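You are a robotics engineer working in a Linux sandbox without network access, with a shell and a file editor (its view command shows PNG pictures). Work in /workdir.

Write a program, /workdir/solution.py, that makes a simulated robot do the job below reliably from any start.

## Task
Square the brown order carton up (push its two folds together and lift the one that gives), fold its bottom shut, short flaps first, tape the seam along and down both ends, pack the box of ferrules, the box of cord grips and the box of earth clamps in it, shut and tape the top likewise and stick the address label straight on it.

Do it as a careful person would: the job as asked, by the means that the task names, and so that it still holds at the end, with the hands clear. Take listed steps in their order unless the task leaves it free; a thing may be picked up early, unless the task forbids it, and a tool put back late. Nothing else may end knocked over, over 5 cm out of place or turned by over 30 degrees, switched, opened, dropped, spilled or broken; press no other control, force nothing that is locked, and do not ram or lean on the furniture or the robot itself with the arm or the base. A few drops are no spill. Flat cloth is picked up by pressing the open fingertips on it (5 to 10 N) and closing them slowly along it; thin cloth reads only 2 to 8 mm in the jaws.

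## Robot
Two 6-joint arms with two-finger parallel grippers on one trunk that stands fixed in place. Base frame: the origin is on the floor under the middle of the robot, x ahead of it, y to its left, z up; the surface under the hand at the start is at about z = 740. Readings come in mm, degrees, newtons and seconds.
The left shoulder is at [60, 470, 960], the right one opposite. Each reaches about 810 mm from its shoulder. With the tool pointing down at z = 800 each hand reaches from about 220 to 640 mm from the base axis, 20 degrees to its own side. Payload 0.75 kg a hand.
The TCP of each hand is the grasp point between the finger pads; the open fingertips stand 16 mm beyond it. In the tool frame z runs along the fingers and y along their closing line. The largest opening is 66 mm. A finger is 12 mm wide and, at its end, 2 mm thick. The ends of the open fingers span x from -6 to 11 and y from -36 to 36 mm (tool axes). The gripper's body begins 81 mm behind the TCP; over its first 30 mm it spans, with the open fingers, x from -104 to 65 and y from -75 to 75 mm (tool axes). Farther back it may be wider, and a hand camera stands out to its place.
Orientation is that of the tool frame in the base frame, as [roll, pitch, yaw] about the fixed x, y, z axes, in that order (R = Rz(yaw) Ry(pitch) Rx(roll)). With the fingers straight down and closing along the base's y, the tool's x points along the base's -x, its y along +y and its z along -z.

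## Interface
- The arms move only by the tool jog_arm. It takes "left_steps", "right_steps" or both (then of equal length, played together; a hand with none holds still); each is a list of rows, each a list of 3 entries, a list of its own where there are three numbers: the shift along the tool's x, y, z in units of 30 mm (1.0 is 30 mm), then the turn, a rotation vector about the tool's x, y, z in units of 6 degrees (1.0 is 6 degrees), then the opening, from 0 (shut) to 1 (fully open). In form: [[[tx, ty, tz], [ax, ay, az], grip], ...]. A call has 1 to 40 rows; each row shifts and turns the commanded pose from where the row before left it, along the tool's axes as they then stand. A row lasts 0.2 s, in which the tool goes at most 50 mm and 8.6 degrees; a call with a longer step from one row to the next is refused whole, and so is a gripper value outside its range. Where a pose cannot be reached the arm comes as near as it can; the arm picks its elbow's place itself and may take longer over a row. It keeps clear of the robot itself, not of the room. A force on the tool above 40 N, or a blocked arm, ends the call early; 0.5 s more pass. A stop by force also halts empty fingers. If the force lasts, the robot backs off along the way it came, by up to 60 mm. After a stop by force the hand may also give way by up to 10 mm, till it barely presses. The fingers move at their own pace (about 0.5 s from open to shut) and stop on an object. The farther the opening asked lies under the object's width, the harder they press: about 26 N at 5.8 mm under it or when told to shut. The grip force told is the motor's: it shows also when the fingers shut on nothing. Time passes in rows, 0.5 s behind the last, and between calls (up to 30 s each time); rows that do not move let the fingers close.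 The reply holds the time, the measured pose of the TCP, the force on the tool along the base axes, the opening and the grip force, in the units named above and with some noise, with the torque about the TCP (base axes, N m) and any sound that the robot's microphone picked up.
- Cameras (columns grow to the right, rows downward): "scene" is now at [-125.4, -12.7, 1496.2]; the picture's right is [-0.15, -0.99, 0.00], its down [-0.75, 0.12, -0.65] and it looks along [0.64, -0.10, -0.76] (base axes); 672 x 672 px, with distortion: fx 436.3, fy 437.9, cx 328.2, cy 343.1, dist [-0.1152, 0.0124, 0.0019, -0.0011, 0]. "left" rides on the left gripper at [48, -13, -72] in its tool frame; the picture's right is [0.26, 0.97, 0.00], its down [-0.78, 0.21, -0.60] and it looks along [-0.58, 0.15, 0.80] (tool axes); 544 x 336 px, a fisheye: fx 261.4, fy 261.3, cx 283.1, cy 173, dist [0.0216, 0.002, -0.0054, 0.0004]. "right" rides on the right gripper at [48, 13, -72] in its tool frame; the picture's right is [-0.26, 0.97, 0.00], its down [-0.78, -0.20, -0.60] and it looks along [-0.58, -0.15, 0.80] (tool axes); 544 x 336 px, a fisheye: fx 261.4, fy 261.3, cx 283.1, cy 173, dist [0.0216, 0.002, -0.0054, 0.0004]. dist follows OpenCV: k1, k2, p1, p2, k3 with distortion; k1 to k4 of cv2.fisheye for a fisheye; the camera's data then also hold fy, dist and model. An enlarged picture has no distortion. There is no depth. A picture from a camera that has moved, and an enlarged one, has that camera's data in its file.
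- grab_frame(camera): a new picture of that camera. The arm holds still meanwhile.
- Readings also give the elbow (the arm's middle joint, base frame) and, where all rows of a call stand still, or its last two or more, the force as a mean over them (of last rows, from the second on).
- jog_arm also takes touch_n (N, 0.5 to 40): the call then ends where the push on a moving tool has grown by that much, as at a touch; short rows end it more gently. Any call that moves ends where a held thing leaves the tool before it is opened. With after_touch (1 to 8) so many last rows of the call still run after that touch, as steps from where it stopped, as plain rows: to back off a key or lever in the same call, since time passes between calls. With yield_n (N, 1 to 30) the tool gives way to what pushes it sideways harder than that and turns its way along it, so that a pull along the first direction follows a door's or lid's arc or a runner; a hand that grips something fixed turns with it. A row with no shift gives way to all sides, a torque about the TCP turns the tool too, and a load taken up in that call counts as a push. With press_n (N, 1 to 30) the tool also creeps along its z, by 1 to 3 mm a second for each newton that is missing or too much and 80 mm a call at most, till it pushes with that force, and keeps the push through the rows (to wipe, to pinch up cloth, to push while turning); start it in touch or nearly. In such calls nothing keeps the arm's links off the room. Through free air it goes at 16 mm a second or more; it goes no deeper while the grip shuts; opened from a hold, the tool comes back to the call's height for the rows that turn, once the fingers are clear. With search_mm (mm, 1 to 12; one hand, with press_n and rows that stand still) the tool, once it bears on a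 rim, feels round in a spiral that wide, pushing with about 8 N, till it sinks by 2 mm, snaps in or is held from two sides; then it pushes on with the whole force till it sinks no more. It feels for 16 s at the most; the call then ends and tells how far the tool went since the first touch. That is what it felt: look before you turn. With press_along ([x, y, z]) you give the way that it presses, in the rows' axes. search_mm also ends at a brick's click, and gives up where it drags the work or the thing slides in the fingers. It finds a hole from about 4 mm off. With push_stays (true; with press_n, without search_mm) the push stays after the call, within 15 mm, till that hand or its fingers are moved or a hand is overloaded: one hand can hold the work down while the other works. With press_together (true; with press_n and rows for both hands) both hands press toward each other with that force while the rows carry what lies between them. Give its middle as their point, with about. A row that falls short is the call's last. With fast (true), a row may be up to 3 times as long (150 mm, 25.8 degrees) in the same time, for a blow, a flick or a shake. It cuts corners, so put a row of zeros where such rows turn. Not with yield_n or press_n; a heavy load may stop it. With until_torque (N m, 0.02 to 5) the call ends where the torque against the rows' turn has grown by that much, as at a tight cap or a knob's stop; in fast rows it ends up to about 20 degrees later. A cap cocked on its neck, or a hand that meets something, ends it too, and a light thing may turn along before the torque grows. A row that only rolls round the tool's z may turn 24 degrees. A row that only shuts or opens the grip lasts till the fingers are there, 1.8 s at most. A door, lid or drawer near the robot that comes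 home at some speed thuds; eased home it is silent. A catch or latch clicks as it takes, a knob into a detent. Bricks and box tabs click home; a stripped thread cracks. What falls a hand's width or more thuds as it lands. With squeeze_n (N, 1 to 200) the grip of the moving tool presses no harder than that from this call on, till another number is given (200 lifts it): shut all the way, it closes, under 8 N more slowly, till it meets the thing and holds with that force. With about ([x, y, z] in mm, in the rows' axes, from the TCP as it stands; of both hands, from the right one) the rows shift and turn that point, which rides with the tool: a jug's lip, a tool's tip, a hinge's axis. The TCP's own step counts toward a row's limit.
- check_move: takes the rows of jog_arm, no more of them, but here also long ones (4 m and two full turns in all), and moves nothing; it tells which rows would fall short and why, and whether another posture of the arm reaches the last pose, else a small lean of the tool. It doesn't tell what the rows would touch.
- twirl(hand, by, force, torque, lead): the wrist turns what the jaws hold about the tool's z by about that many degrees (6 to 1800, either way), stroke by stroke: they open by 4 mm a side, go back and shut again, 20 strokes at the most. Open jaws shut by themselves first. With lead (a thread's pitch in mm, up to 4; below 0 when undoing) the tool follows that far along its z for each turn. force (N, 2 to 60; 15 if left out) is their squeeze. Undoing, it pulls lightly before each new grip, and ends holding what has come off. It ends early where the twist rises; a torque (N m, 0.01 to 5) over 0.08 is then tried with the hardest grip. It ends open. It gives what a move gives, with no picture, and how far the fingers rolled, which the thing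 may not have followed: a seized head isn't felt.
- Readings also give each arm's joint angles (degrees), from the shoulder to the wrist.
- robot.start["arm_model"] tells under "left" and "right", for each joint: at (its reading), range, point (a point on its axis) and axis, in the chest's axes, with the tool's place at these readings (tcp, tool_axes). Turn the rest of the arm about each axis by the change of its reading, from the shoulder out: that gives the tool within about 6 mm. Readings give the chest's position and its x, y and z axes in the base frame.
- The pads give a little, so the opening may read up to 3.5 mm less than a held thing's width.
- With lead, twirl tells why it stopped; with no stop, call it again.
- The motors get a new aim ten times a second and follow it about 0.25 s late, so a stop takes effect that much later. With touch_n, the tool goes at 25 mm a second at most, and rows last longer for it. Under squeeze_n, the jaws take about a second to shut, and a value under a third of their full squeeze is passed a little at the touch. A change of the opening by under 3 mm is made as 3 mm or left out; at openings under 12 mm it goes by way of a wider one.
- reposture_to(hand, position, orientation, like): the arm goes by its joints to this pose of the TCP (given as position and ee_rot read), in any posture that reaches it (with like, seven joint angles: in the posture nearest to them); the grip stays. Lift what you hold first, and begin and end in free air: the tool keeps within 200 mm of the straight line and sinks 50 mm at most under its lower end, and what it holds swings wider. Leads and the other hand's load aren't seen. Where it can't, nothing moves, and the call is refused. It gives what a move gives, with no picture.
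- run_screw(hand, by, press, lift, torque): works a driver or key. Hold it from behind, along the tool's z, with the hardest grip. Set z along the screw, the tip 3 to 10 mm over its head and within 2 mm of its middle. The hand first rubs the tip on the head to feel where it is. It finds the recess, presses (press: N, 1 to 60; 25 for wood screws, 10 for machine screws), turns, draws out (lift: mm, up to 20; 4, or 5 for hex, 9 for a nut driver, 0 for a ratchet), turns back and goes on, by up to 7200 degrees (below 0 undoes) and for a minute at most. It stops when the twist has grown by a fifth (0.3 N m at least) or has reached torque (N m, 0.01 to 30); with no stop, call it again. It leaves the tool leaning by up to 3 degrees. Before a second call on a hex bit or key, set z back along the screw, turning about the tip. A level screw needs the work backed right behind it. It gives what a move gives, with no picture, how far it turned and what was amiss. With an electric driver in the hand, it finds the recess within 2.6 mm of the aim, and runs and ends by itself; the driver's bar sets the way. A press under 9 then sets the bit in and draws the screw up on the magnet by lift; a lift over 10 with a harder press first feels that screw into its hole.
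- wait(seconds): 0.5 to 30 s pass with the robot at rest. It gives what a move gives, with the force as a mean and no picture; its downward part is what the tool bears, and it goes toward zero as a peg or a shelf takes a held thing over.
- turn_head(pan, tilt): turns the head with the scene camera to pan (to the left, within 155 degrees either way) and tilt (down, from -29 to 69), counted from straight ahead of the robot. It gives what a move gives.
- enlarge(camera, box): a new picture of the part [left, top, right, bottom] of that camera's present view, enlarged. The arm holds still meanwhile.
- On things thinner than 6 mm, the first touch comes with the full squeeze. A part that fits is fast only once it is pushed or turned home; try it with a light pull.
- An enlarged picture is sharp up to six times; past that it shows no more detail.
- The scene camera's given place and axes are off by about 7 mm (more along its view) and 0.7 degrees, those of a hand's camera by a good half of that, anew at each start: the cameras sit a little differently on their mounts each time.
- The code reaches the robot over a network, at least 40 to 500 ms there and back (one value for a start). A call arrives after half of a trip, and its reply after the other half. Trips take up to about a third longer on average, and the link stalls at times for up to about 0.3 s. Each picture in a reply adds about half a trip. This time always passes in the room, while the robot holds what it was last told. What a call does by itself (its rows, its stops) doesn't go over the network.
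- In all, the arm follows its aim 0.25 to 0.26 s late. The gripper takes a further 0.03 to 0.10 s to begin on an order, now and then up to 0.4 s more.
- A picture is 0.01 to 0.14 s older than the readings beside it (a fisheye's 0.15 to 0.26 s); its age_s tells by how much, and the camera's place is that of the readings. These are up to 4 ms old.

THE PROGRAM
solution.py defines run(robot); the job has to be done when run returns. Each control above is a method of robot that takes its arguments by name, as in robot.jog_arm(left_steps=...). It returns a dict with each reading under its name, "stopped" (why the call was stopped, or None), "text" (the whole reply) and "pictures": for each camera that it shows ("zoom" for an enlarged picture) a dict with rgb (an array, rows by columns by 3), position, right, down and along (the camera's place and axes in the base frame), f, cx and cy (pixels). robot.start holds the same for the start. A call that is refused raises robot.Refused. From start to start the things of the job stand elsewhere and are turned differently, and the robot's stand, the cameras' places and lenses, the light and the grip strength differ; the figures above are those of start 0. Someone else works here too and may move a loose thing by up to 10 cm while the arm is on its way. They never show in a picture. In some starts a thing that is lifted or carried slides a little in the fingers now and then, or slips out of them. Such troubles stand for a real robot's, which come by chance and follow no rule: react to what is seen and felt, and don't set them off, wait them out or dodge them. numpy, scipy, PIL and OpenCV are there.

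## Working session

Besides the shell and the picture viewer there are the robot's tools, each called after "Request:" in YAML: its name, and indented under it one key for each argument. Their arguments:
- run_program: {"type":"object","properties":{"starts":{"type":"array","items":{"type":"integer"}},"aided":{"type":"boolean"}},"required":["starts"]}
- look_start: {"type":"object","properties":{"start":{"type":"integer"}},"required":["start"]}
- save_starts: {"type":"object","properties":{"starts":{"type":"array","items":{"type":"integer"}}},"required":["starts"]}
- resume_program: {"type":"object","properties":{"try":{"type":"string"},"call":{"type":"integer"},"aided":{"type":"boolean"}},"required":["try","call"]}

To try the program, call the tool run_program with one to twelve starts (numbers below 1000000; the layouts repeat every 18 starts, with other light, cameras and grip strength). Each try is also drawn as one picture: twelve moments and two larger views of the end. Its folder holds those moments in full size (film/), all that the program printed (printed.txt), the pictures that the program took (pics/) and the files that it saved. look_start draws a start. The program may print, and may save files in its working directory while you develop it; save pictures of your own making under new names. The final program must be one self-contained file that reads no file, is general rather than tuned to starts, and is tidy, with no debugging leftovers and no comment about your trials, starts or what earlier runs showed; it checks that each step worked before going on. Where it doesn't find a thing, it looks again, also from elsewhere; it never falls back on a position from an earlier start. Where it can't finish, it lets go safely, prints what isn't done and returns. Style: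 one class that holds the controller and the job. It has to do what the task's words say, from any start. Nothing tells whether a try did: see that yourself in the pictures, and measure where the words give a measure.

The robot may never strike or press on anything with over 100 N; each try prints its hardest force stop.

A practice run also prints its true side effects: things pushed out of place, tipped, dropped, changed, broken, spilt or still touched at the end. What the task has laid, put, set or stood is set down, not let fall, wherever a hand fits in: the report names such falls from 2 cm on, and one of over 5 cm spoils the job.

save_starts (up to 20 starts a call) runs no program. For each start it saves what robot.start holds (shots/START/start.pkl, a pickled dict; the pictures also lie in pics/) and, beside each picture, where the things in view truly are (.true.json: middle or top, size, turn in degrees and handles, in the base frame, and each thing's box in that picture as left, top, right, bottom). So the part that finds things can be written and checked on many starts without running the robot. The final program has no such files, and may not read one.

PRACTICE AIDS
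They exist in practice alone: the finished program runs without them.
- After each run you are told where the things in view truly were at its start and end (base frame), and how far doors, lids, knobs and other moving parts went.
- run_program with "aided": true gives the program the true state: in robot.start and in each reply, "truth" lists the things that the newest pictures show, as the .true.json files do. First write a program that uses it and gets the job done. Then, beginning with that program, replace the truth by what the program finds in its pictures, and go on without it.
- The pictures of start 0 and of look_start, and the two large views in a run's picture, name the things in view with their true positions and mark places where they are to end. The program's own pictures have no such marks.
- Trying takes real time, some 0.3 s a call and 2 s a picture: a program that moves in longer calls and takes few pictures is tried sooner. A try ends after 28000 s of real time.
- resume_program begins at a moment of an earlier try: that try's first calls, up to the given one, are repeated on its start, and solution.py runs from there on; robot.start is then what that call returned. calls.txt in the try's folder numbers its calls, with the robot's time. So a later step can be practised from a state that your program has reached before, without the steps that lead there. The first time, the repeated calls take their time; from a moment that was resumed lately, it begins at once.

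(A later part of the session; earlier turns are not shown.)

```bash
cd /workdir; cat src/c_calib.py src/d_vision.py src/e_survey.py
```

```text
    # ------------------------------------------------------------------ pictures and calibration

    def camera(self, picture, error=np.zeros(6)):
        axes = np.column_stack([picture['right'], picture['down'], picture['along']])
        return dict(picture, position=picture['position'] + error[:3], axes=spin(error[3:]) @ axes)

    def look(self, centre, radius):
        """An enlarged picture round a point, with true camera place and even colours."""
        pixel = project(self.overview, centre)
        half = radius * self.overview['f'] / norm(centre - self.overview['position'])
        size = self.overview['rgb'].shape[1::-1]
        box = np.clip(np.r_[pixel - half, pixel + half], 0, [*size, *size])
        reply = self.robot.enlarge(camera='scene', box=[int(edge) for edge in box])
        view = self.camera(reply['pictures']['zoom'], self.scene_error)
        view['rgb'] = (view['rgb'] * self.tint).astype(np.float32)
        return view

    def plan_view(self, views, points):
        """The colours at points, blended from the views that show them."""
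        total, weights = np.zeros(points.shape), np.zeros(points.shape[:-1])
        for view in views:
            pixels = project(view, points)
            inside = np.minimum(pixels, np.subtract(view['rgb'].shape[1::-1], 1) - pixels).min(-1)
            weight = np.clip(inside, 0, 200) ** 2 * ((points - view['position']) @ view['axes'][:, 2] > 20)
            total += sample(view['rgb'], pixels) * weight[..., None]
            weights += weight
        return (total / np.maximum(weights, 1e-9)[..., None]).astype(np.float32)

    def table_grid(self, z=TABLE, step=1):
        xs, ys = np.arange(190, 780, step), np.arange(-720, 520, step)
        return lattice(xs, ys, (z,)).reshape(len(xs), len(ys), 3)

    def woody(self, image):
        hue, saturation, value = self.hsv(image, 1)
        return (hue > 16) & (hue < 68) & (saturation > 0.14) & (saturation < 0.69) & (value > 75)

    def grain(self, image):
        grey = np.log(image.mean(2) + 10)
        band = cv2.GaussianBlur(grey, (0, 0), 1.2) - cv2.GaussianBlur(grey, (0, 0), 6)
        return band / np.sqrt(cv2.GaussianBlur(band * band, (0, 0), 8) + 1e-5)

    def match_grain(self, view, surface, reference, usable, reach, half=20):
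        """Pairs of places where a hand camera and the scene camera show the same patch of the table."""
        image = self.plan_view([view], surface)
        whole = cv2.erode(self.woody(image).astype(np.uint8), np.ones((2 * half + 7,) * 2, np.uint8), borderValue=0)
        grain, pairs = self.grain(image), []
        for i, j in np.argwhere(whole[::16, ::16]) * 16:
            top, left = max(0, i - half - reach), max(0, j - half - reach)
            fit = cv2.matchTemplate(reference[top:i + half + reach + 1, left:j + half + reach + 1],
                                    grain[i - half:i + half + 1, j - half:j + half + 1], cv2.TM_CCOEFF_NORMED)
            _, peak, _, (u, v) = cv2.minMaxLoc(fit)
            found = (top + v + half, left + u + half)
            if peak > 0.45 and 0 < u < fit.shape[1] - 1 and 0 < v < fit.shape[0] - 1 and usable[found]:
                fine = [(a - b) / (2 * (a + b - 2 * peak) - 1e-9) for a, b in (fit[[v - 1, v + 1], u], fit[v, [u - 1, u + 1]])]
                pairs.append((surface[i, j], surface[found] + vec(*fine, 0)))
        return np.array(pairs).reshape(-1, 2, 3)

    def register(self, picture, surface, reference, usable):
        """Rays of a hand camera and the places on the table that they truly meet, or None."""
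        error = np.zeros(6)
        for reach, scale in ((48, 6), (16, 2), (5, 0.6)):
            view = self.camera(picture, error)
            pairs = self.match_grain(view, surface, reference, usable, reach)
            if len(pairs) < 12:
                return None
            rays, places = (pairs[:, 0] - view['position']) @ view['axes'], pairs[:, 1]

            def misses(trial):
                moved = self.camera(picture, trial)
                hits = on_height(moved['position'], rays @ moved['axes'].T, places[:, 2])
                return np.r_[(hits - places)[:, :2].ravel(), scale * trial / (15, 15, 15, 4, 4, 4)]

            for width in (3 * scale, scale):
                error = least_squares(misses, error, loss='cauchy', f_scale=width).x
        good = np.flatnonzero(np.linalg.norm(misses(error)[:-6].reshape(-1, 2), axis=1) < 1)
        if len(good) < max(30, 0.4 * len(pairs)):
            return None
        good = good[np.linspace(0, len(good) - 1, 30).astype(int)]
        return rays[good], places[good]

    def fingertip_rays(self, pictures):
        """Rays to the outer corners of both open fingertips, which all pictures of a hand share."""
        grey = np.percentile([picture['rgb'].mean(2) for picture in pictures], 70, axis=0)
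        dark = (grey < 0.55 * np.median(grey[40:100, 200:340])).astype(np.uint8)
        dark[:70] = dark[:, :120] = dark[:, -120:] = 0
        _, labels, stats, _ = cv2.connectedComponentsWithStats(cv2.morphologyEx(dark, cv2.MORPH_OPEN, np.ones((2, 2))))
        fingers = sorted(np.argsort(-stats[1:, 4])[:2] + 1, key=lambda label: stats[label, 0])
        corners = []
        for label, inward in zip(fingers, (1, -1)):
            pixels = np.argwhere(labels == label)[:, ::-1]
            corners.append(pixels[np.argmin(pixels @ (-0.5 * inward, 1))])
        return fisheye_rays(pictures[0], np.array(corners)) if len(corners) == 2 else None

    def calibrate(self, views, flat):
        """Finds the joints' offsets and the cameras' errors from the wood grain that all cameras see."""
        surface = self.table_grid()
        across, along, _ = np.moveaxis((surface - flat['centre']) @ spin(Z * flat['yaw']), -1, 0)
        card = (abs(along) < 172) & (abs(across) < 127)
        surface[card, 2] = np.interp(along[card], (-170, 30, 170), (749, 753, 747))
        image = self.plan_view(views, surface)
        reference = self.grain(image)
        usable = cv2.erode(self.woody(image).astype(np.uint8), np.ones((31, 31), np.uint8))
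        sights, mounts, corners = [], {}, {}
        for hand in SIDE:
            pictures = []
            for posture in SURVEY_POSTURES:
                self.travel(**{hand: (vec(*posture), 66)})
                self.grip(hand, 66, rows=1)
                picture = self.robot.grab_frame(camera=hand)['pictures'][hand]
                pictures.append(picture)
                read = self.joints(hand) - self.offset[hand]
                tip, axes = forward(hand, read)
                mounts[hand] = (axes.T @ (picture['position'] - tip), axes.T @ self.camera(picture)['axes'])
                found = self.register(picture, surface, reference, usable)
                if found:
                    sights.append((hand, read, mounts[hand], *found))
            self.park(hand)
            corners[hand] = self.fingertip_rays(pictures)
        if any(sum(sight[0] == hand for sight in sights) < 4 for hand in SIDE):
            return False
        eye = views[0]['position']

        def misses(values):
            scene, arms = values[:6], dict(zip(SIDE, values[6:].reshape(2, 12)))
            out = [values / np.r_[5, 5, 5, 0.6, 0.6, 0.6, np.tile([3] * 6 + [4] * 3 + [0.4] * 3, 2)]]
            for hand, read, (place, turn), rays, places in sights:
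                tip, axes = forward(hand, read + arms[hand][:6])
                hits = on_height(tip + axes @ (place + arms[hand][6:9]),
                                 rays @ (axes @ spin(arms[hand][9:]) @ turn).T, places[:, 2])
                true = on_height(eye + scene[:3], (places - eye) @ spin(scene[3:]).T, places[:, 2])
                out.append((hits - true)[:, :2].ravel() / 1.5)
            for hand, (place, turn) in mounts.items():
                if corners[hand] is not None:
                    hits = on_height(place + arms[hand][6:9], corners[hand] @ (spin(arms[hand][9:]) @ turn).T, 0)
                    out.append((hits[:, :2] - [(5.4, -33.9), (5.4, 33.1)]).ravel() / 0.5)
            return np.concatenate(out)

        fit = least_squares(misses, np.zeros(30), loss='soft_l1')
        if np.median(abs(fit.fun)) > 1:
            return False
        self.scene_error = self.scene_error + fit.x[:6]
        for hand, arm in zip(SIDE, fit.x[6:].reshape(2, 12)):
            self.offset[hand] = arm[:6]
        return True

    # ------------------------------------------------------------------ finding things

    def hsv(self, image, blur):
        return cv2.split(cv2.cvtColor(cv2.GaussianBlur(image, (0, 0), blur), cv2.COLOR_RGB2HSV))

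    def card_map(self, image):
        """1 on card and tape, -1 on other things, 0 where a hand or the platform is in the way; and where none is."""
        hue, saturation, value = self.hsv(image, 1.5)
        card = np.where((hue < 20) | (saturation < 0.3), -1, np.clip((self.card_hue + 1.3 - hue) / 0.8, -1, 1))
        black = cv2.morphologyEx(np.uint8((saturation < 0.27) & (value < 115)), cv2.MORPH_OPEN, np.ones((5, 5)))
        clear = np.float32(1 - cv2.dilate(black, np.ones((11, 11))))
        return np.float32(card * clear), clear

    def edge_field(self, image, scale, card=0, clear=1):
        """Per pixel, how clear an edge is there, as the cosine and sine of twice its direction, and if it is in view."""
        blank = np.zeros(image.shape[:2], np.float32)
        smooth = cv2.GaussianBlur(np.dstack([np.log(image + 12), blank + 0.1 * card]), (0, 0), scale)
        gx, gy = (cv2.Sobel(smooth, -1, *order) * scale / 8 for order in ((1, 0), (0, 1)))
        xx, yy, xy = (gx * gx).sum(2), (gy * gy).sum(2), (gx * gy).sum(2)
        field = np.dstack([yy - xx, -2 * xy]) * (clear / (xx + yy + 0.06 ** 2))[..., None]
        return cv2.GaussianBlur(np.dstack([field, blank + clear]), (0, 0), 0.7 * scale)

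    def agreement(self, view, field, points, directions, shifts=np.zeros((1, 3))):
        """How much of some edges the picture shows and how much it could show, for each of some shifts."""
        pixels = project(view, points)
        along = project(view, points + directions) - pixels
        twice = (along[:, 0] + 1j * along[:, 1]) ** 2
        twice /= np.sqrt(abs(twice)) + 1e-9
        twice /= np.maximum(1, np.exp(-cdist(pixels, pixels, 'sqeuclidean') / 100) @ abs(twice) / 2)
        seen = sample(field, project(view, points + shifts[:, None]))
        return seen[..., 0] @ twice.real + seen[..., 1] @ twice.imag, (0.15 + 0.85 * seen[..., 2]) @ abs(twice) + 1e-9

    def sweep(self, view, field, faces_at, paint, start, reach, swing, keep=3):
        """The likeliest places (x, y, yaw) of a shape, within reach and swing of start."""
        span = np.arange(-reach, reach + 1, 5)
        shifts = lattice(span, span, (0,))
        found = []
        for yaw in start[2] + np.arange(-swing, swing + 1, 4):
            faces, painted = faces_at(vec(start[0], start[1], yaw))
            seen, most = self.agreement(view, field, *outline(faces, view['position'], 14), shifts)
            scores = seen / most + 0.5 * sample(paint, project(view, spots_on(painted) + shifts[:, None])).mean(1)
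            found.append((scores.max(), vec(*(start[:2] + shifts[scores.argmax(), :2]), yaw)))
        return [place for _, place in sorted(found, key=lambda item: -item[0])[:keep]]

    def silhouette(self, view, faces):
        shape = np.zeros(view['rgb'].shape[:2], np.uint8)
        for corners in project(view, faces[:, :1] + vec((0, 0), (1, 0), (1, 1), (0, 1)) @ faces[:, 1:]):
            cv2.fillConvexPoly(shape, np.int32(16 * corners), 1, cv2.LINE_8, 4)
        return shape

    def fit_carton(self, view, guess, reach, swing, loose):
        """The carton that fits a view best, and how well.  loose maps flaps to the range of their folds."""
        def shaped(values):
            rest = values[3:] if len(values) > 3 else (guess['angle'], *guess['flaps'])
            return dict(guess, centre=vec(values[0], values[1], 0), yaw=values[2], angle=rest[0], flaps=list(rest[1:]))

        def measure(values, field):
            faces = carton_faces(shaped(values))
            seen, most = self.agreement(view, field, *outline(faces, view['position']))
            return seen[0], most[0], np.minimum(sample(card, project(view, spots_on(faces))), 0).sum()

        def score(values, field):
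            seen, most, astray = measure(values, field)
            return seen - 0.2 * most + 5 * astray - 0.02 * (values[3] - guess['angle']) ** 2

        card, clear = self.card_map(view['rgb'])
        wide, coarse, fine = (self.edge_field(view['rgb'], scale, card, clear) for scale in (2.5, 2, 1))
        steps = vec(3, 3, 1.5, 2 * (guess['angle'] > 10), *[4 * (i in loose) for i in range(4)])
        fits = []
        for place in self.sweep(view, wide, lambda v: [carton_faces(shaped(v))] * 2, card,
                                vec(*guess['centre'][:2], guess['yaw']), reach, swing):
            values = climb(lambda v: score(v, coarse), np.r_[place, guess['angle'], guess['flaps']],
                           steps * (np.arange(8) < 4), 2)[0]
            for i, (low, high) in loose.items():
                trials = [np.where(np.arange(8) == 4 + i, fold, values) for fold in np.arange(low, high + 1, 2.5)]
                values = max(trials, key=lambda v: score(v, fine))
            fits.append((score(values, fine), values))
        values = climb(lambda v: score(v, fine), max(fits, key=lambda fit: fit[0])[1], steps / 2)[0]
        seen, most, _ = measure(values, fine)
        shape = self.silhouette(view, carton_faces(shaped(values)))
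        ring = cv2.dilate(shape, np.ones((31, 31))) > cv2.dilate(shape, np.ones((5, 5)))
        fill = (card[shape > 0].sum() / (clear[shape > 0].sum() + 1) - card[ring].sum() / (clear[ring].sum() + 1)) / 2
        self.parts = (seen / most, fill)
        return shaped(values), seen / most * np.clip((fill - 0.3) / 0.45, 0, 1)

    def fit_block(self, view, size, z, start, reach, swing, paint):
        """The place (x, y, yaw) of a block whose top is at z and has the colour that paint marks, and how well it fits."""
        def faces_at(values):
            return block_faces(level(values, z), values[2], size)[:5 if size[2] else 1]

        def score(values):
            faces = faces_at(values)
            seen, most = self.agreement(view, fine, *outline(faces[:1], view['position'], 4))
            inside = faces[0, 0] + lattice(np.linspace(0.08, 0.92, 5), np.linspace(0.1, 0.9, 4)) @ faces[0, 1:]
            return seen[0] / most[0] * min(1, 0.3 + sample(paint, project(view, inside)).mean())

        fine = self.edge_field(view['rgb'], 1.2)
        places = self.sweep(view, self.edge_field(view['rgb'], 2.5), lambda v: (faces_at(v), faces_at(v)[:1]), paint,
                            start, reach, swing, keep=5)
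        return max((climb(score, place, (2, 2, 2)) for place in places), key=lambda fit: fit[1])

    def colours(self, image):
        """Masks of the colours by which the things are known."""
        hue, saturation, value = self.hsv(image, 1)
        masks = {'blue': (abs(hue - 220) < 25) & (saturation > 0.35) & (value > 35),
                 'green': (abs(hue - 135) < 42) & (saturation > 0.28) & (value > 35),
                 'orange': (abs(hue - 29) < 12) & (saturation > 0.68) & (value > 60),
                 'white': (saturation < 0.3) & (value > 140),
                 'brown': (abs(hue - 31) < 12) & (abs(saturation - 0.45) < 0.17) & (value > 70),
                 'wood': (abs(hue - 36) < 14) & (abs(saturation - 0.5) < 0.18) & (value > 70),
                 'dark': value < 95}
        return {name: mask.astype(np.float32) for name, mask in masks.items()}

    def blobs(self, mask, grid, least, bridge=3):
        """The patches of a mask as arrays of places, the largest first."""
        closed = cv2.morphologyEx(mask.astype(np.uint8), cv2.MORPH_CLOSE, np.ones((bridge, bridge)))
        _, labels, stats, _ = cv2.connectedComponentsWithStats(cv2.morphologyEx(closed, cv2.MORPH_OPEN, np.ones((3, 3))))
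        return [grid[labels == label] for label in np.argsort(-stats[1:, 4]) + 1 if stats[label, 4] >= least]

    def rectangle(self, places):
        """Middle, heading of the long side, length and width of the rectangle round some places."""
        middle, (first, second), yaw = cv2.minAreaRect(places[:, :2].astype(np.float32))
        return vec(*middle, places[0, 2]), wrap(yaw + 90 * (first < second), 180), max(first, second), min(first, second)

    def find_gun(self, views):
        """The middle and heading of the lying tape gun, from its green hub and handle."""
        grid = self.table_grid(794)
        masks = self.colours(self.plan_view(views, grid))
        patches = self.blobs(masks['green'], grid, 1200)
        eye = views[0]['position']
        for hub, handle in itertools.permutations(patches[:6], 2):
            middle, _, length, width = self.rectangle(hub)
            rear = on_height(eye, handle - eye, 775).mean(0)
            if 45 < width and length < 85 and self.rectangle(handle)[2] > 90 and abs(norm((middle - rear)[:2]) - 130) < 22:
                yaw = bearing(hub.mean(0) - rear) - 10.4
                return {'centre': level(hub.mean(0) - spin(Z * yaw) @ vec(35, 7.5, 0), 769), 'yaw': yaw}
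        return None

    def find_tray(self, views):
        grid = self.table_grid(748)
        for patch in self.blobs(self.colours(self.plan_view(views, grid))['blue'], grid, 5000, bridge=9):
            middle, yaw, length, width = self.rectangle(patch)
            if 230 < length < 330 and 120 < width < 175:
                return {'centre': middle, 'yaw': yaw}
        return None

    def find_label(self, views):
        """The middle of the label on its feeder and the heading from its free end into the feeder."""
        grid = self.table_grid(815)
        masks = self.colours(self.plan_view(views, grid))
        for patch in self.blobs(masks['white'], grid, 3000, bridge=7):
            middle, yaw, length, width = self.rectangle(patch)
            if abs(length - 100) < 12 and abs(width - 64) < 10:
                beside = middle + lattice((-15, 10, 35), (-43, 43), (0,)) @ spin(Z * yaw).T
                if self.colours(self.plan_view(views, beside[None]))['dark'].mean() > 0.5:
                    return {'centre': middle, 'yaw': yaw}
        return None

    def find_surroundings(self, views):
        """The table's near edge, and the leaflet and the cloth as obstacles."""
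        grid = self.table_grid(step=2)
        masks = self.colours(self.plan_view(views, grid))
        lane = (grid[0, :, 1] > self.gun['centre'][1] + 100) & (grid[0, :, 1] < self.tray['centre'][1] - 100)
        self.near = grid[np.argmax(np.convolve(masks['wood'][:, lane].mean(1) > 0.8, np.ones(8), 'valid') == 8), 0, 0]
        self.far = grid[-1, 0, 0]
        for patch in self.blobs(masks['white'] * (grid[..., 0] > 480), grid, 1500)[:1]:
            ends = [patch[np.argmin(patch @ vec(1, side * 0.7, 0))] for side in (1, -1)]
            if norm(ends[1] - ends[0]) > 250:
                yaw = bearing(ends[1] - ends[0]) - 90
                self.far = min(end[0] for end in ends)
                for back in (0, 30, 60, 90):
                    top = level((ends[0] + ends[1]) / 2 + (back + 60) * heading(yaw), 800 + 2.3 * back)
                    self.obstacles[f'leaflet {back}'] = (top, yaw, 60, 212)
        for patch in self.blobs(masks['orange'] * (grid[..., 1] > self.tray['centre'][1]), grid, 1000)[:1]:
            corner = patch.min(0)
            self.obstacles['cloth'] = (level(corner + (130, 120, 0), 855), 0, 150, 130)

    def find_box(self, view, name, start, reach, swing, z=744):
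        size = BOXES[name]
        paint = self.colours(view['rgb'])['brown' if name == 'ferrules' else 'white']
        place, quality = self.fit_block(view, size, z + size[2], start, reach, swing, paint)
        return {'centre': level(place, z + size[2]), 'yaw': wrap(place[2], 180), 'quality': quality}

    def white_balance(self, views):
        """The gains that give the bare table its usual colour."""
        image = self.plan_view(views, self.table_grid(step=4))
        wood = image[self.woody(image)]
        return WOOD / np.median(wood[wood.sum(1) > np.percentile(wood.sum(1), 45)], axis=0)

    def table_views(self):
        return [self.look(vec(450, y, TABLE), 250) for y in (-530, -240, 50, 340)]

    def mark_obstacles(self):
        self.obstacles['tray'] = (level(self.tray['centre'], 790), self.tray['yaw'], 125, 56)
        self.obstacles['feeder'] = (level(self.label['centre'] + 22 * heading(self.label['yaw']), 817),
                                    self.label['yaw'], 72, 61)
        for name, top, *halves in (('roll', (35, 7.5, 29), 55, 55), ('handle', (-90, -16, 18), 65, 15),
                                   ('roller', (115, -35, 29), 40, 28)):
            self.obstacles[name] = (self.gun['centre'] + spin(self.gun['yaw'] * Z) @ top, self.gun['yaw'], *halves)

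    def locate(self, *states, loose=None, reach=30, swing=12, **expected):
        """Finds the carton in one of some states, near where it is expected or else farther off."""
        guesses = [{**self.carton, **expected, **state} for state in states or [{}]]
        best = None
        for reach, swing in ((reach, swing), (130, 44)):
            view = self.look(level(guesses[0]['centre'], TABLE + (5 if guesses[0]['angle'] < 10 else 100)), 190 + reach)
            for guess in guesses:
                fit = self.fit_carton(view, guess, reach, swing, loose or {})
                best = fit if best is None or fit[1] > best[1] else best
                if best[1] > 0.3:
                    break
            if best[1] > 0.2:
                break
        if best[1] < 0.15:
            raise RuntimeError('the carton is not to be seen as expected')
        self.view = view
        return self.note_carton(best[0])

    def note_carton(self, carton):
        self.carton = carton
        faces = carton_faces(self.carton)
        corners = np.vstack([faces[:, 0], faces[:, 0] + faces[:, 2], faces.sum(1)])
        extent = abs((corners - self.carton['centre']) @ spin(Z * self.carton['yaw'])).max(0)
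        self.obstacles['carton'] = (level(self.carton['centre'], extent[2]), self.carton['yaw'], *extent[:2])
        return self.carton

    def survey(self):
        """Finds all things of the job and calibrates the arms against the scene camera."""
        self.park()
        for _ in range(3):
            line = vec(420, -120, 800) - self.robot.start['pictures']['scene']['position']
            self.robot.turn_head(pan=bearing(line), tilt=float(np.degrees(np.arcsin(-unit(line)[2]))))
            self.overview = self.camera(self.robot.grab_frame(camera='scene')['pictures']['scene'])
            self.tint = self.tint * self.white_balance([dict(self.overview, rgb=self.overview['rgb'] * self.tint)])
            views = self.table_views()
            self.gun, self.tray, self.label = self.find_gun(views), self.find_tray(views), self.find_label(views)
            if not (self.gun and self.tray and self.label):
                continue
            self.carton = {'lie': 'tube', 'angle': 2, 'flaps': [0] * 4, 'yaw': 0,
                           'centre': level((self.gun['centre'] + self.tray['centre']) / 2, 0)}
            flat = self.locate(reach=130, swing=32)
            self.card_hue = float(np.median(self.hsv(self.view['rgb'], 1.5)[0][self.silhouette(self.view, carton_faces(flat)) > 0]))
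            if self.calibrate(views, flat):
                break
        else:
            raise RuntimeError('the things of the job could not be made out')
        views = [dict(view, **{key: self.camera(self.overview, self.scene_error)[key] for key in ('position', 'axes')})
                 for view in views]
        self.gun, self.tray, self.label = (self.find_gun(views) or self.gun, self.find_tray(views) or self.tray,
                                           self.find_label(views) or self.label)
        self.find_surroundings(views)
        self.mark_obstacles()
        del self.obstacles['unknown']
        self.locate()
```

```bash
cd /workdir; cat src/f_square.py src/g_flaps.py src/h_tape.py
```

```text
    # ------------------------------------------------------------------ squaring the carton up

    def tray_edge(self):
        return self.tray['centre'][1] - 146 * abs(sind(self.tray['yaw'])) - 71 * abs(cosd(self.tray['yaw']))

    def taping_site(self):
        return vec(max(360, self.near + 92), min(-150, self.tray_edge() - 104), 0)

    def drag_blank(self):
        """Slides the flat carton to where both hands reach its folds."""
        site = vec(max(325, self.near + 105), self.tray_edge() - 228, 0)
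        site[1] = np.clip(self.gun['centre'][1] + 300, site[1], site[1] + 12)
        for _ in range(3):
            if norm(self.carton['centre'] - site) < 14 and abs(self.carton['yaw']) < 5:
                return
            carton = self.approach(self.locate, lambda carton: {
                'right': (level(carton['centre'], 815), frame(-Z, -heading(carton['yaw'])), 66)})
            start, axes = level(carton['centre'], 749), frame(-Z, -heading(carton['yaw']))
            push = 3.5 * unit(site - carton['centre']) - 10 * Z
            self.move(10, right=[(start + 12 * Z, axes), (start, axes, 66, -10 * Z)])
            self.move(10, 2, right=[(level(site, 749), frame(-Z, -X), 66, push)] * 2 + [(level(site, 830), None)])
            self.locate(centre=site, yaw=0)

    def fold_poses(self, carton):
        """Poses of the shut left fingers at the left fold and of the outer right finger at the right fold."""
        ahead = heading(carton['yaw'])
        right = np.cross(ahead, Z)
        fold = level(carton['centre'] - (100 + 70 * cosd(carton['angle'])) * right, TABLE)

        def stop(out, up, lean=20, roll=None):
            roll = reach if roll is None else roll
            lean = min(lean, 23 - roll / 5)
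            axes = frame(spin(roll * right) @ (sind(lean) * right - cosd(lean) * Z), spin(-roll * Z) @ right)
            return fold - out * right + up * Z - 3 * axes[:, 0], axes, 0

        def fork(angle, out, up, lean=15):
            axes = frame(-sind(lean) * right - cosd(lean) * Z, -ahead)
            corner = fold + (200 + 140 * cosd(angle) + out) * right + (3.5 + 140 * sind(angle) + up) * Z
            return corner + 33 * axes[:, 1], axes, 66

        reach = next((roll for roll in (0, 8, 16, 24) if all(
            inverse('left', *stop(-25, up, roll=roll)[:2]) is not None for up in (0, 60))), 30)
        return fold, right, stop, fork

    def push_folds(self):
        """Pushes the folds together, lifts the right one, and bends the tube past square, since it springs back."""
        def plan(carton):
            _, _, stop, fork = self.fold_poses(carton)
            return {'left': stop(12, 60), 'right': fork(carton['angle'], 16, 55)}

        carton = self.approach(self.locate, plan)
        fold, right, stop, fork = self.fold_poses(carton)
        start = carton['angle']
        flat = start < 10
        self.move(12, left=stop(12, 8), right=fork(start, 16, 0))
        floor = -self.feel('left', stop(12, 0), -Z)
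        rise = -self.feel('right', fork(start, 16, -8), -Z) if flat else 0
        self.move(4, rest=2, left=stop(7, floor - 2), right=fork(start, 10, rise))
        self.settle('right', within=1.2)
        self.move(3, left=stop(2.5, floor - 2), right=fork(start, 0, rise))
        arc = [step for step in ((2, 9, 8, 20, 15), (12, 14, 12, 20, 15), (12, 20, 13, 20, 15), (20, 20, 13, 20, 15),
                                 (30, 16, 12, 20, 15), (45, 12, 9, 22, 15), (60, 9, 7, 24, 18), (76, 6, 6, 24, 14))
               if step[0] >= start]
        for angle, push, brace, left_lean, right_lean in arc:
            toward = unit((200 + 140 * cosd(angle)) * right + 140 * sind(angle) * Z)
            self.move(5, rest=2, left=(*stop(2.5, floor - 2, left_lean), brace * toward - 3 * Z),
                      right=(*fork(angle, -2, rise, right_lean), -push * toward))
        self.move(5, left=[stop(5, floor - 2, 24), stop(17, floor + 2, 24)],
                  right=[(*fork(angle, -2, rise, 12), -3 * right - 10 * Z) for angle in (80, 86)])
        self.move(15, rest=0, left=[stop(28, 50, 24), stop(70, 170, 24)])
        self.park('left')
        self.move(6, right=[(*fork(angle, -2, rise, lean), -push * (0.2 * right + Z)) for angle, lean, push in
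                            ((95, 10, 10), (110, 5, 6), (120, 2, 5), (130, 0, 4), (141, 0, 4))])
        self.now = self.robot.wait(seconds=4)
        self.move(8, right=[fork(125, 0, 5, 0), fork(105, 8, 12, 0), fork(80, 15, 25, 0), fork(80, 25, 70, 0)])
        self.park()
        return level(fold, 0), right

    def square(self):
        if self.carton['angle'] < 10:
            self.drag_blank()
        if self.carton['angle'] < 78:
            fold, right = self.push_folds()
            self.locate(*[{'angle': angle, 'centre': fold + (100 + 70 * cosd(angle)) * right} for angle in (87, 65, 40, 2)])
        if self.carton['angle'] < 78:
            raise RuntimeError('the carton is not square')

    def stand(self):
        """Takes the lying tube by its upper bottom flap and stands it bottom up."""
        def held(carton, centre, tip_up, turn=0, bend=20, back=0):
            ahead = heading(carton['yaw'])
            left = np.cross(Z, ahead)
            body = spin(turn * Z) @ spin(tip_up * left)
            flap = body @ spin(bend * left)
            fingers = cosd(15) * ahead + sind(15) * left
            axes = flap @ frame(fingers, np.cross(-Z, fingers))
            hinge = centre + body @ (72 * sind(carton['angle']) * Z - 57.5 * ahead - 70 * cosd(carton['angle']) * left)
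            return hinge - 43 * flap @ ahead - back * axes[:, 2], axes

        def lying(carton):
            return level(carton['centre'], TABLE + 3.5 + 70 * sind(carton['angle']))

        if self.carton['lie'] == 'tube':
            carton = self.approach(self.locate, lambda carton: {'right': (*held(carton, lying(carton), 0, back=48), 66)})
            centre, site, turn = lying(carton), self.taping_site() - 12 * Y, TAPING_YAW - 96 - carton['yaw']
            tip, axes = held(carton, centre, 0)
            self.move(10, right=[(tip - 8 * Z, axes), (tip - 8 * Z, axes, 25), (tip, axes, 10)])
            self.grip('right', 0)
            way = []
            for part in np.linspace(0.04, 1, 25):
                angle, turned = np.interp(part, (0, 0.55, 0.75), (0, 75, 90)), np.interp(part, (0.42, 0.95), (0, 1))
                height = 125.5 * sind(angle) + 73.5 * cosd(angle) + np.interp(part, (0, 0.4), (4, 24))
                way.append(held(carton, level(centre + turned ** 2 * (site - centre), TABLE + height), angle, turned * turn))
            down = level(site, TABLE + 124.5)
            self.move(18, 5, right=way)
            self.move(6, right=[held(carton, down, 90, turn), held(carton, down, 90, turn, bend=0)])
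            self.grip('right', 40)
            self.move(12, right=held(carton, down, 90, turn, bend=0, back=70))
            self.park()
            self.locate({'lie': 'legs', 'centre': site, 'yaw': TAPING_YAW, 'angle': carton['angle']}, {})
        if self.carton['lie'] != 'legs':
            raise RuntimeError('the carton does not stand')

    # ------------------------------------------------------------------ folding the flaps

    def hinge(self, carton, flap):
        """The middle of a flap's hinge, and the way into the carton from there."""
        inward = heading(carton['yaw'] - 90 * flap)
        height = {'legs': 179, 'upright': 110.5}[carton['lie']] + 4 * (flap % 2)
        return level(carton['centre'] - (70 if flap % 2 else 100) * inward, TABLE + height), inward

    def see_flaps(self, *flaps):
        return self.locate(loose={flap: (-10, 110) for flap in flaps})

    def crease(self, flap, gap):
        """Squeezes a short flap against the inside of its wall, so that it springs back no higher than level."""
        def pose(carton, inside, up, opening):
            hinge, inward = self.hinge(carton, flap)
            left = np.cross(Z, heading(carton['yaw']))
            axes = spin(-6 * np.cross(Z, inward)) @ frame(-Z, -left)
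            inner = axes[:, 1] * np.sign(axes[:, 1] @ inward)
            return hinge + 5 * left + inside * inward + up * Z - opening / 2 * inner, axes, opening

        carton = self.approach(self.locate, lambda carton: {'right': pose(carton, 90, 92, 66)}, self.carton)
        self.move(12, right=[pose(carton, 45, 45, 66), pose(carton, 45, -28, 66)])
        self.move(5, rest=3, right=[pose(carton, max(opening - 7, 14), -28, opening) for opening in (56, 48, 40, 32, 26, gap)])
        if carton['lie'] == 'upright':
            self.now = self.robot.wait(seconds=6)
        self.move(12, right=[pose(carton, 45, -28, 66), pose(carton, 45, 45, 66), pose(carton, 90, 92, 66)])
        self.carton['flaps'][flap] = 90

    def wedge(self, flap):
        """Wedges a flap over with the slanted back of the shut fingers, and pushes it flat."""
        def pose(carton, inside, up, lean):
            hinge, inward = self.hinge(carton, flap)
            camera_side = heading(carton['yaw'] - (180 if flap % 2 else 90))
            return (hinge + (25 if flap % 2 else -5) * camera_side + inside * inward + up * Z,
                    spin(lean * np.cross(Z, inward)) @ frame(-Z, camera_side), 0)

        def on_edge(carton, angle, up):
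            lean, run = np.interp(angle, (10, 45), (18, 35)), np.interp(angle, (0, 55), (16, 34))
            return pose(carton, 70 * sind(angle) - run * cosd(67 - lean) - 5,
                        70 * cosd(angle) - run * sind(67 - lean) + 3 + up, lean)

        start = np.clip(self.carton['flaps'][flap], -10, 50)
        carton = self.approach(self.locate, lambda carton: {'right': on_edge(carton, start, 36)}, self.carton)
        flat = ((25, 5, 24), (28, -1, 12), (36, -7, 5)) if flap % 2 else ((27, 5, 24), (32, -4, 12), (38, -16, 5))
        self.move(5, right=[on_edge(carton, angle, -8) for angle in np.arange(start, 56, 5)] +
                  [pose(carton, *point) for point in flat])
        self.move(12, right=[pose(carton, 34, 30, 5), pose(carton, 28, 85, 10)])
        self.carton['flaps'][flap] = 50 if flap % 2 else 65

    def fold_flaps(self):
        """Folds the short flaps in for good, and the long ones as far as they will stay."""
        def look(*flaps):
            self.park()
            return self.see_flaps(*flaps)['flaps']

        folds = look(0, 1, 2, 3)
        if max(folds[1::2]) < 30:
            for flap in (0, 2):
                for _ in range(2):
                    if folds[flap] < 45:
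                        self.wedge(flap)
                        folds = look(flap)
                for gap in (19, 16, 13):
                    if 45 <= folds[flap] < 86:
                        self.crease(flap, gap)
                        folds = look(flap)
            if min(folds[::2]) < 80:
                raise RuntimeError('a short flap stands too high')
        for flap in (3, 1) * 2:
            if folds[flap] < 38:
                self.wedge(flap)
                folds = look(flap)
        if min(folds[1::2]) < 35:
            raise RuntimeError('a long flap stands too high')

    # ------------------------------------------------------------------ taping

    def gun_grasp(self, gun, offset=np.zeros(3)):
        """The right hand's pose at the lying gun, shifted in the gun's own axes."""
        turn = spin(gun['yaw'] * Z)
        return gun['centre'] + turn @ (self.hold[0] + offset), turn @ self.hold[1]

    def gun_pose(self, roller, ahead, tilt):
        """The right hand's pose that has the gun on edge, with its nose tilted down and its roller at a place."""
        nose = cosd(tilt) * ahead - sind(tilt) * Z
        turn = np.column_stack([nose, sind(tilt) * ahead + cosd(tilt) * Z, np.cross(ahead, Z)])
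        return roller + turn @ (self.hold[0] - ROLLER), turn @ self.hold[1], 0

    def set_hold(self, tip, lean):
        """Notes where in the gun's own axes the fingertips hold it, and how far back the hand leans."""
        self.hold = (tip, frame(vec(sind(lean), 0, -cosd(lean)), -X))
        self.lever['right'] = (ROLLER - tip) @ self.hold[1]

    def see_gun(self):
        for radius in (210, 330):
            gun = self.find_gun([self.look(self.gun['centre'], radius)])
            if gun:
                self.gun = gun
                self.mark_obstacles()
                return gun
        raise RuntimeError('the tape gun is not to be seen')

    def take_gun(self):
        gun = self.see_gun()
        for lean in (38, 41, 34):
            self.set_hold(vec(-38, -16, -14), lean)
            q = inverse('right', *self.gun_grasp(gun))
            if q is not None and abs(q[4] - self.offset['right'][4]) > 4:
                break
        self.travel(right=(*self.gun_grasp(gun, vec(-130, 0, 150)), 66))
        gun = self.see_gun()
        if self.gun_home is None or norm(gun['centre'] - self.gun_home['centre']) > 35:
            self.gun_home = gun
        self.travel(right=(*self.gun_grasp(gun, vec(-35, 0, 62)), 66))
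        self.settle('right')
        self.move(22, rest=2, right=self.gun_grasp(gun))
        self.settle('right')
        self.grip('right', 0, 4)
        if not 16 < self.width('right') < 30:
            self.grip('right', 66)
            self.move(22, right=self.gun_grasp(gun, vec(-35, 0, 70)))
            raise RuntimeError('the tape gun was missed')
        self.holding['right'] = 'gun'
        self.load['right'] = ((vec(15, -5, 0) - self.hold[0]) @ self.hold[1], 4.5)
        self.move(25, right=self.gun_grasp(gun, 75 * Z))
        self.set_hold(vec(-40, -20, -16), 40)
        self.carried['right'] = (np.vstack(GUN_PARTS) - self.hold[0]) @ self.hold[1]
        for part in ('roll', 'handle', 'roller'):
            del self.obstacles[part]

    def show_gun(self):
        place = vec(400, min(self.carton['centre'][1] - 175, -330), 905)
        self.travel(right=self.gun_pose(place, heading(bearing(place - self.overview['position'])), 85))

    def see_hold(self):
        """Shows the gun edge-on to the scene camera, to learn how it has settled in the fingers."""
        self.show_gun()
        tip, axes = self.pose('right')
        view = self.look(tip - 30 * Z, 210)
        tape, clear = self.card_map(view['rgb'])
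        green = (2 * self.colours(view['rgb'])['green'] - 1) * clear

        def score(values):
            held = frame(vec(sind(values[2]), 0, -cosd(values[2])), -X)
            roll, handle, nose = (cv2.fillConvexPoly(np.zeros(tape.shape, np.uint8), cv2.convexHull(np.int32(
                16 * project(view, tip + (part - (values[0], -20, values[1])) @ held @ axes.T))), 1, cv2.LINE_8, 4) > 0
                for part in GUN_PARTS)
            return (tape[(roll | nose) & ~handle].sum() + green[handle].sum()) / (roll | nose | handle).sum()

        values, quality = climb(score, (-40, -16, 40), (4, 4, 3), 4)
        self.parts = quality
        if quality < 0.3 or self.width('right') < 12:
            raise RuntimeError('the tape gun is not in the hand as it should be')
        self.set_hold(vec(values[0], -20, values[1]), values[2])

    def put_gun_back(self):
        if self.width('right') > 12:
            self.gun = self.gun_home
            self.travel(right=(*self.gun_grasp(self.gun, 70 * Z), 0))
            self.settle('right')
            self.move(12, right=[self.gun_grasp(self.gun, 12 * Z), self.gun_grasp(self.gun, 5 * Z)])
            self.load['right'] = (np.zeros(3), 0)
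            self.move(rest=2, right=self.gun_grasp(self.gun, -Z))
            self.grip('right', 66, 4)
            self.move(22, right=self.gun_grasp(self.gun, vec(-40, 0, 66)))
        self.empty('right')
        self.mark_obstacles()

    def lid(self):
        """The middle of the shut flaps' upper face, the way along the seam and the way to the left."""
        ahead = heading(self.carton['yaw'])
        return level(self.carton['centre'], self.hinge(self.carton, 1)[0][2] + 0.5), ahead, np.cross(Z, ahead)

    def hold_flaps(self, along, aside):
        """Lays the shut left fingers across the seam, and so shuts the long flaps and holds the carton down."""
        top, ahead, left = self.lid()
        spot = top + along * ahead + aside * left
        axes = frame(-sind(66) * heading(self.carton['yaw'] + 112) - cosd(66) * Z, Z)
        if min(self.carton['flaps'][1::2]) < 80:
            self.travel(left=(spot - 18 * left + 85 * Z, axes, 0))
            self.move(6, left=[(spot - 18 * left + 50 * Z, axes), (spot - 6 * left + 22 * Z, axes, 0, -3 * Z)])
        else:
            self.travel(left=(spot + 40 * Z, axes, 0))
        self.move(6, rest=2, left=(spot + 5 * Z, axes, 0, -16 * Z))
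        self.locate({'flaps': [90] * 4}, reach=15)

    def roll(self, *points, speed):
        """Takes the roller through (along the seam, above the lid, tilt, push along, push down); True if tape ripped off."""
        top, ahead, _ = self.lid()
        self.heard = ''
        self.move(speed, 3, rest=2, right=[
            (*self.gun_pose(top + along * ahead + up * Z, ahead, tilt), push * ahead - down * Z)
            for along, up, tilt, push, down in points])
        return 'rip' in self.heard

    def stroke(self, start, firmer):
        """Draws the roller from a place on the seam along it and down the near end."""
        top, ahead, _ = self.lid()
        self.travel(0.8, right=(*self.gun_pose(top + start * ahead + 55 * Z, ahead, 24), True))
        self.settle('right')
        self.roll((start, 20, 24, 0, 0), speed=12)
        for up in (8, 4, 0):
            if self.roll((start, up - firmer, 24, 0, 5), speed=5) or self.miss('right')[2] > 4:
                break
        self.roll((-98, up - firmer, 20, -0.5, 5), (-111, 7, 18, 1, 3), (-118, -2, 17, 2, 1), (-119, -12, 17, 0, 0), speed=7)
        for along in (-115, -110, -105):
            if self.roll((along + firmer, -12, 17, 4.6, 0), speed=5):
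                break
        along += firmer + 4
        self.roll((along, 0, 17, 4.6, 0), (along, -50, 20, 4.6, 1), speed=5)
        self.roll((-135, -45, 20, 0, 0), (-150, 40, 22, 0, 0), speed=15)

    def see_tape(self, reach):
        """Whether tape runs down the near end, and along the seam as far as reach."""
        self.locate({'flaps': [90] * 4}, {'flaps': [90, 45, 90, 45]})
        axes, top = carton_axes(self.carton).T, self.lid()[0]
        seam = top + lattice(np.arange(-90, reach + 1, 10), (-12, 12), (0,)) @ axes
        end = top + lattice((-103.5,), (-12, 12), (-12, -22, -32)) @ axes
        tape = self.colours(self.view['rgb'])['orange']
        seam, end = (sample(tape, project(self.view, points)) > 0.5 for points in (seam, end))
        return seam.reshape(-1, 2).any(1).all() and end.mean() > 0.6

    def tape(self, first):
        """Shuts the long flaps and tapes the near part of the seam; the second strip overlaps the first."""
        for firmer in (0, 3, 6):
            self.shift(self.taping_site(), TAPING_YAW, 30)
            self.take_gun()
            self.see_hold()
            self.locate()
            self.hold_flaps(*((32, -16) if first else (0, 48)))
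            self.stroke(-18 if first else 50, firmer)
            self.move(15, rest=0, left=(self.target('left')[0] + 45 * Z, None))
            self.park('left')
            self.see_hold()
            self.put_gun_back()
            self.park()
            if self.see_tape(-40 if first else 90):
                return
        raise RuntimeError('the tape does not cover the seam and its end')
```

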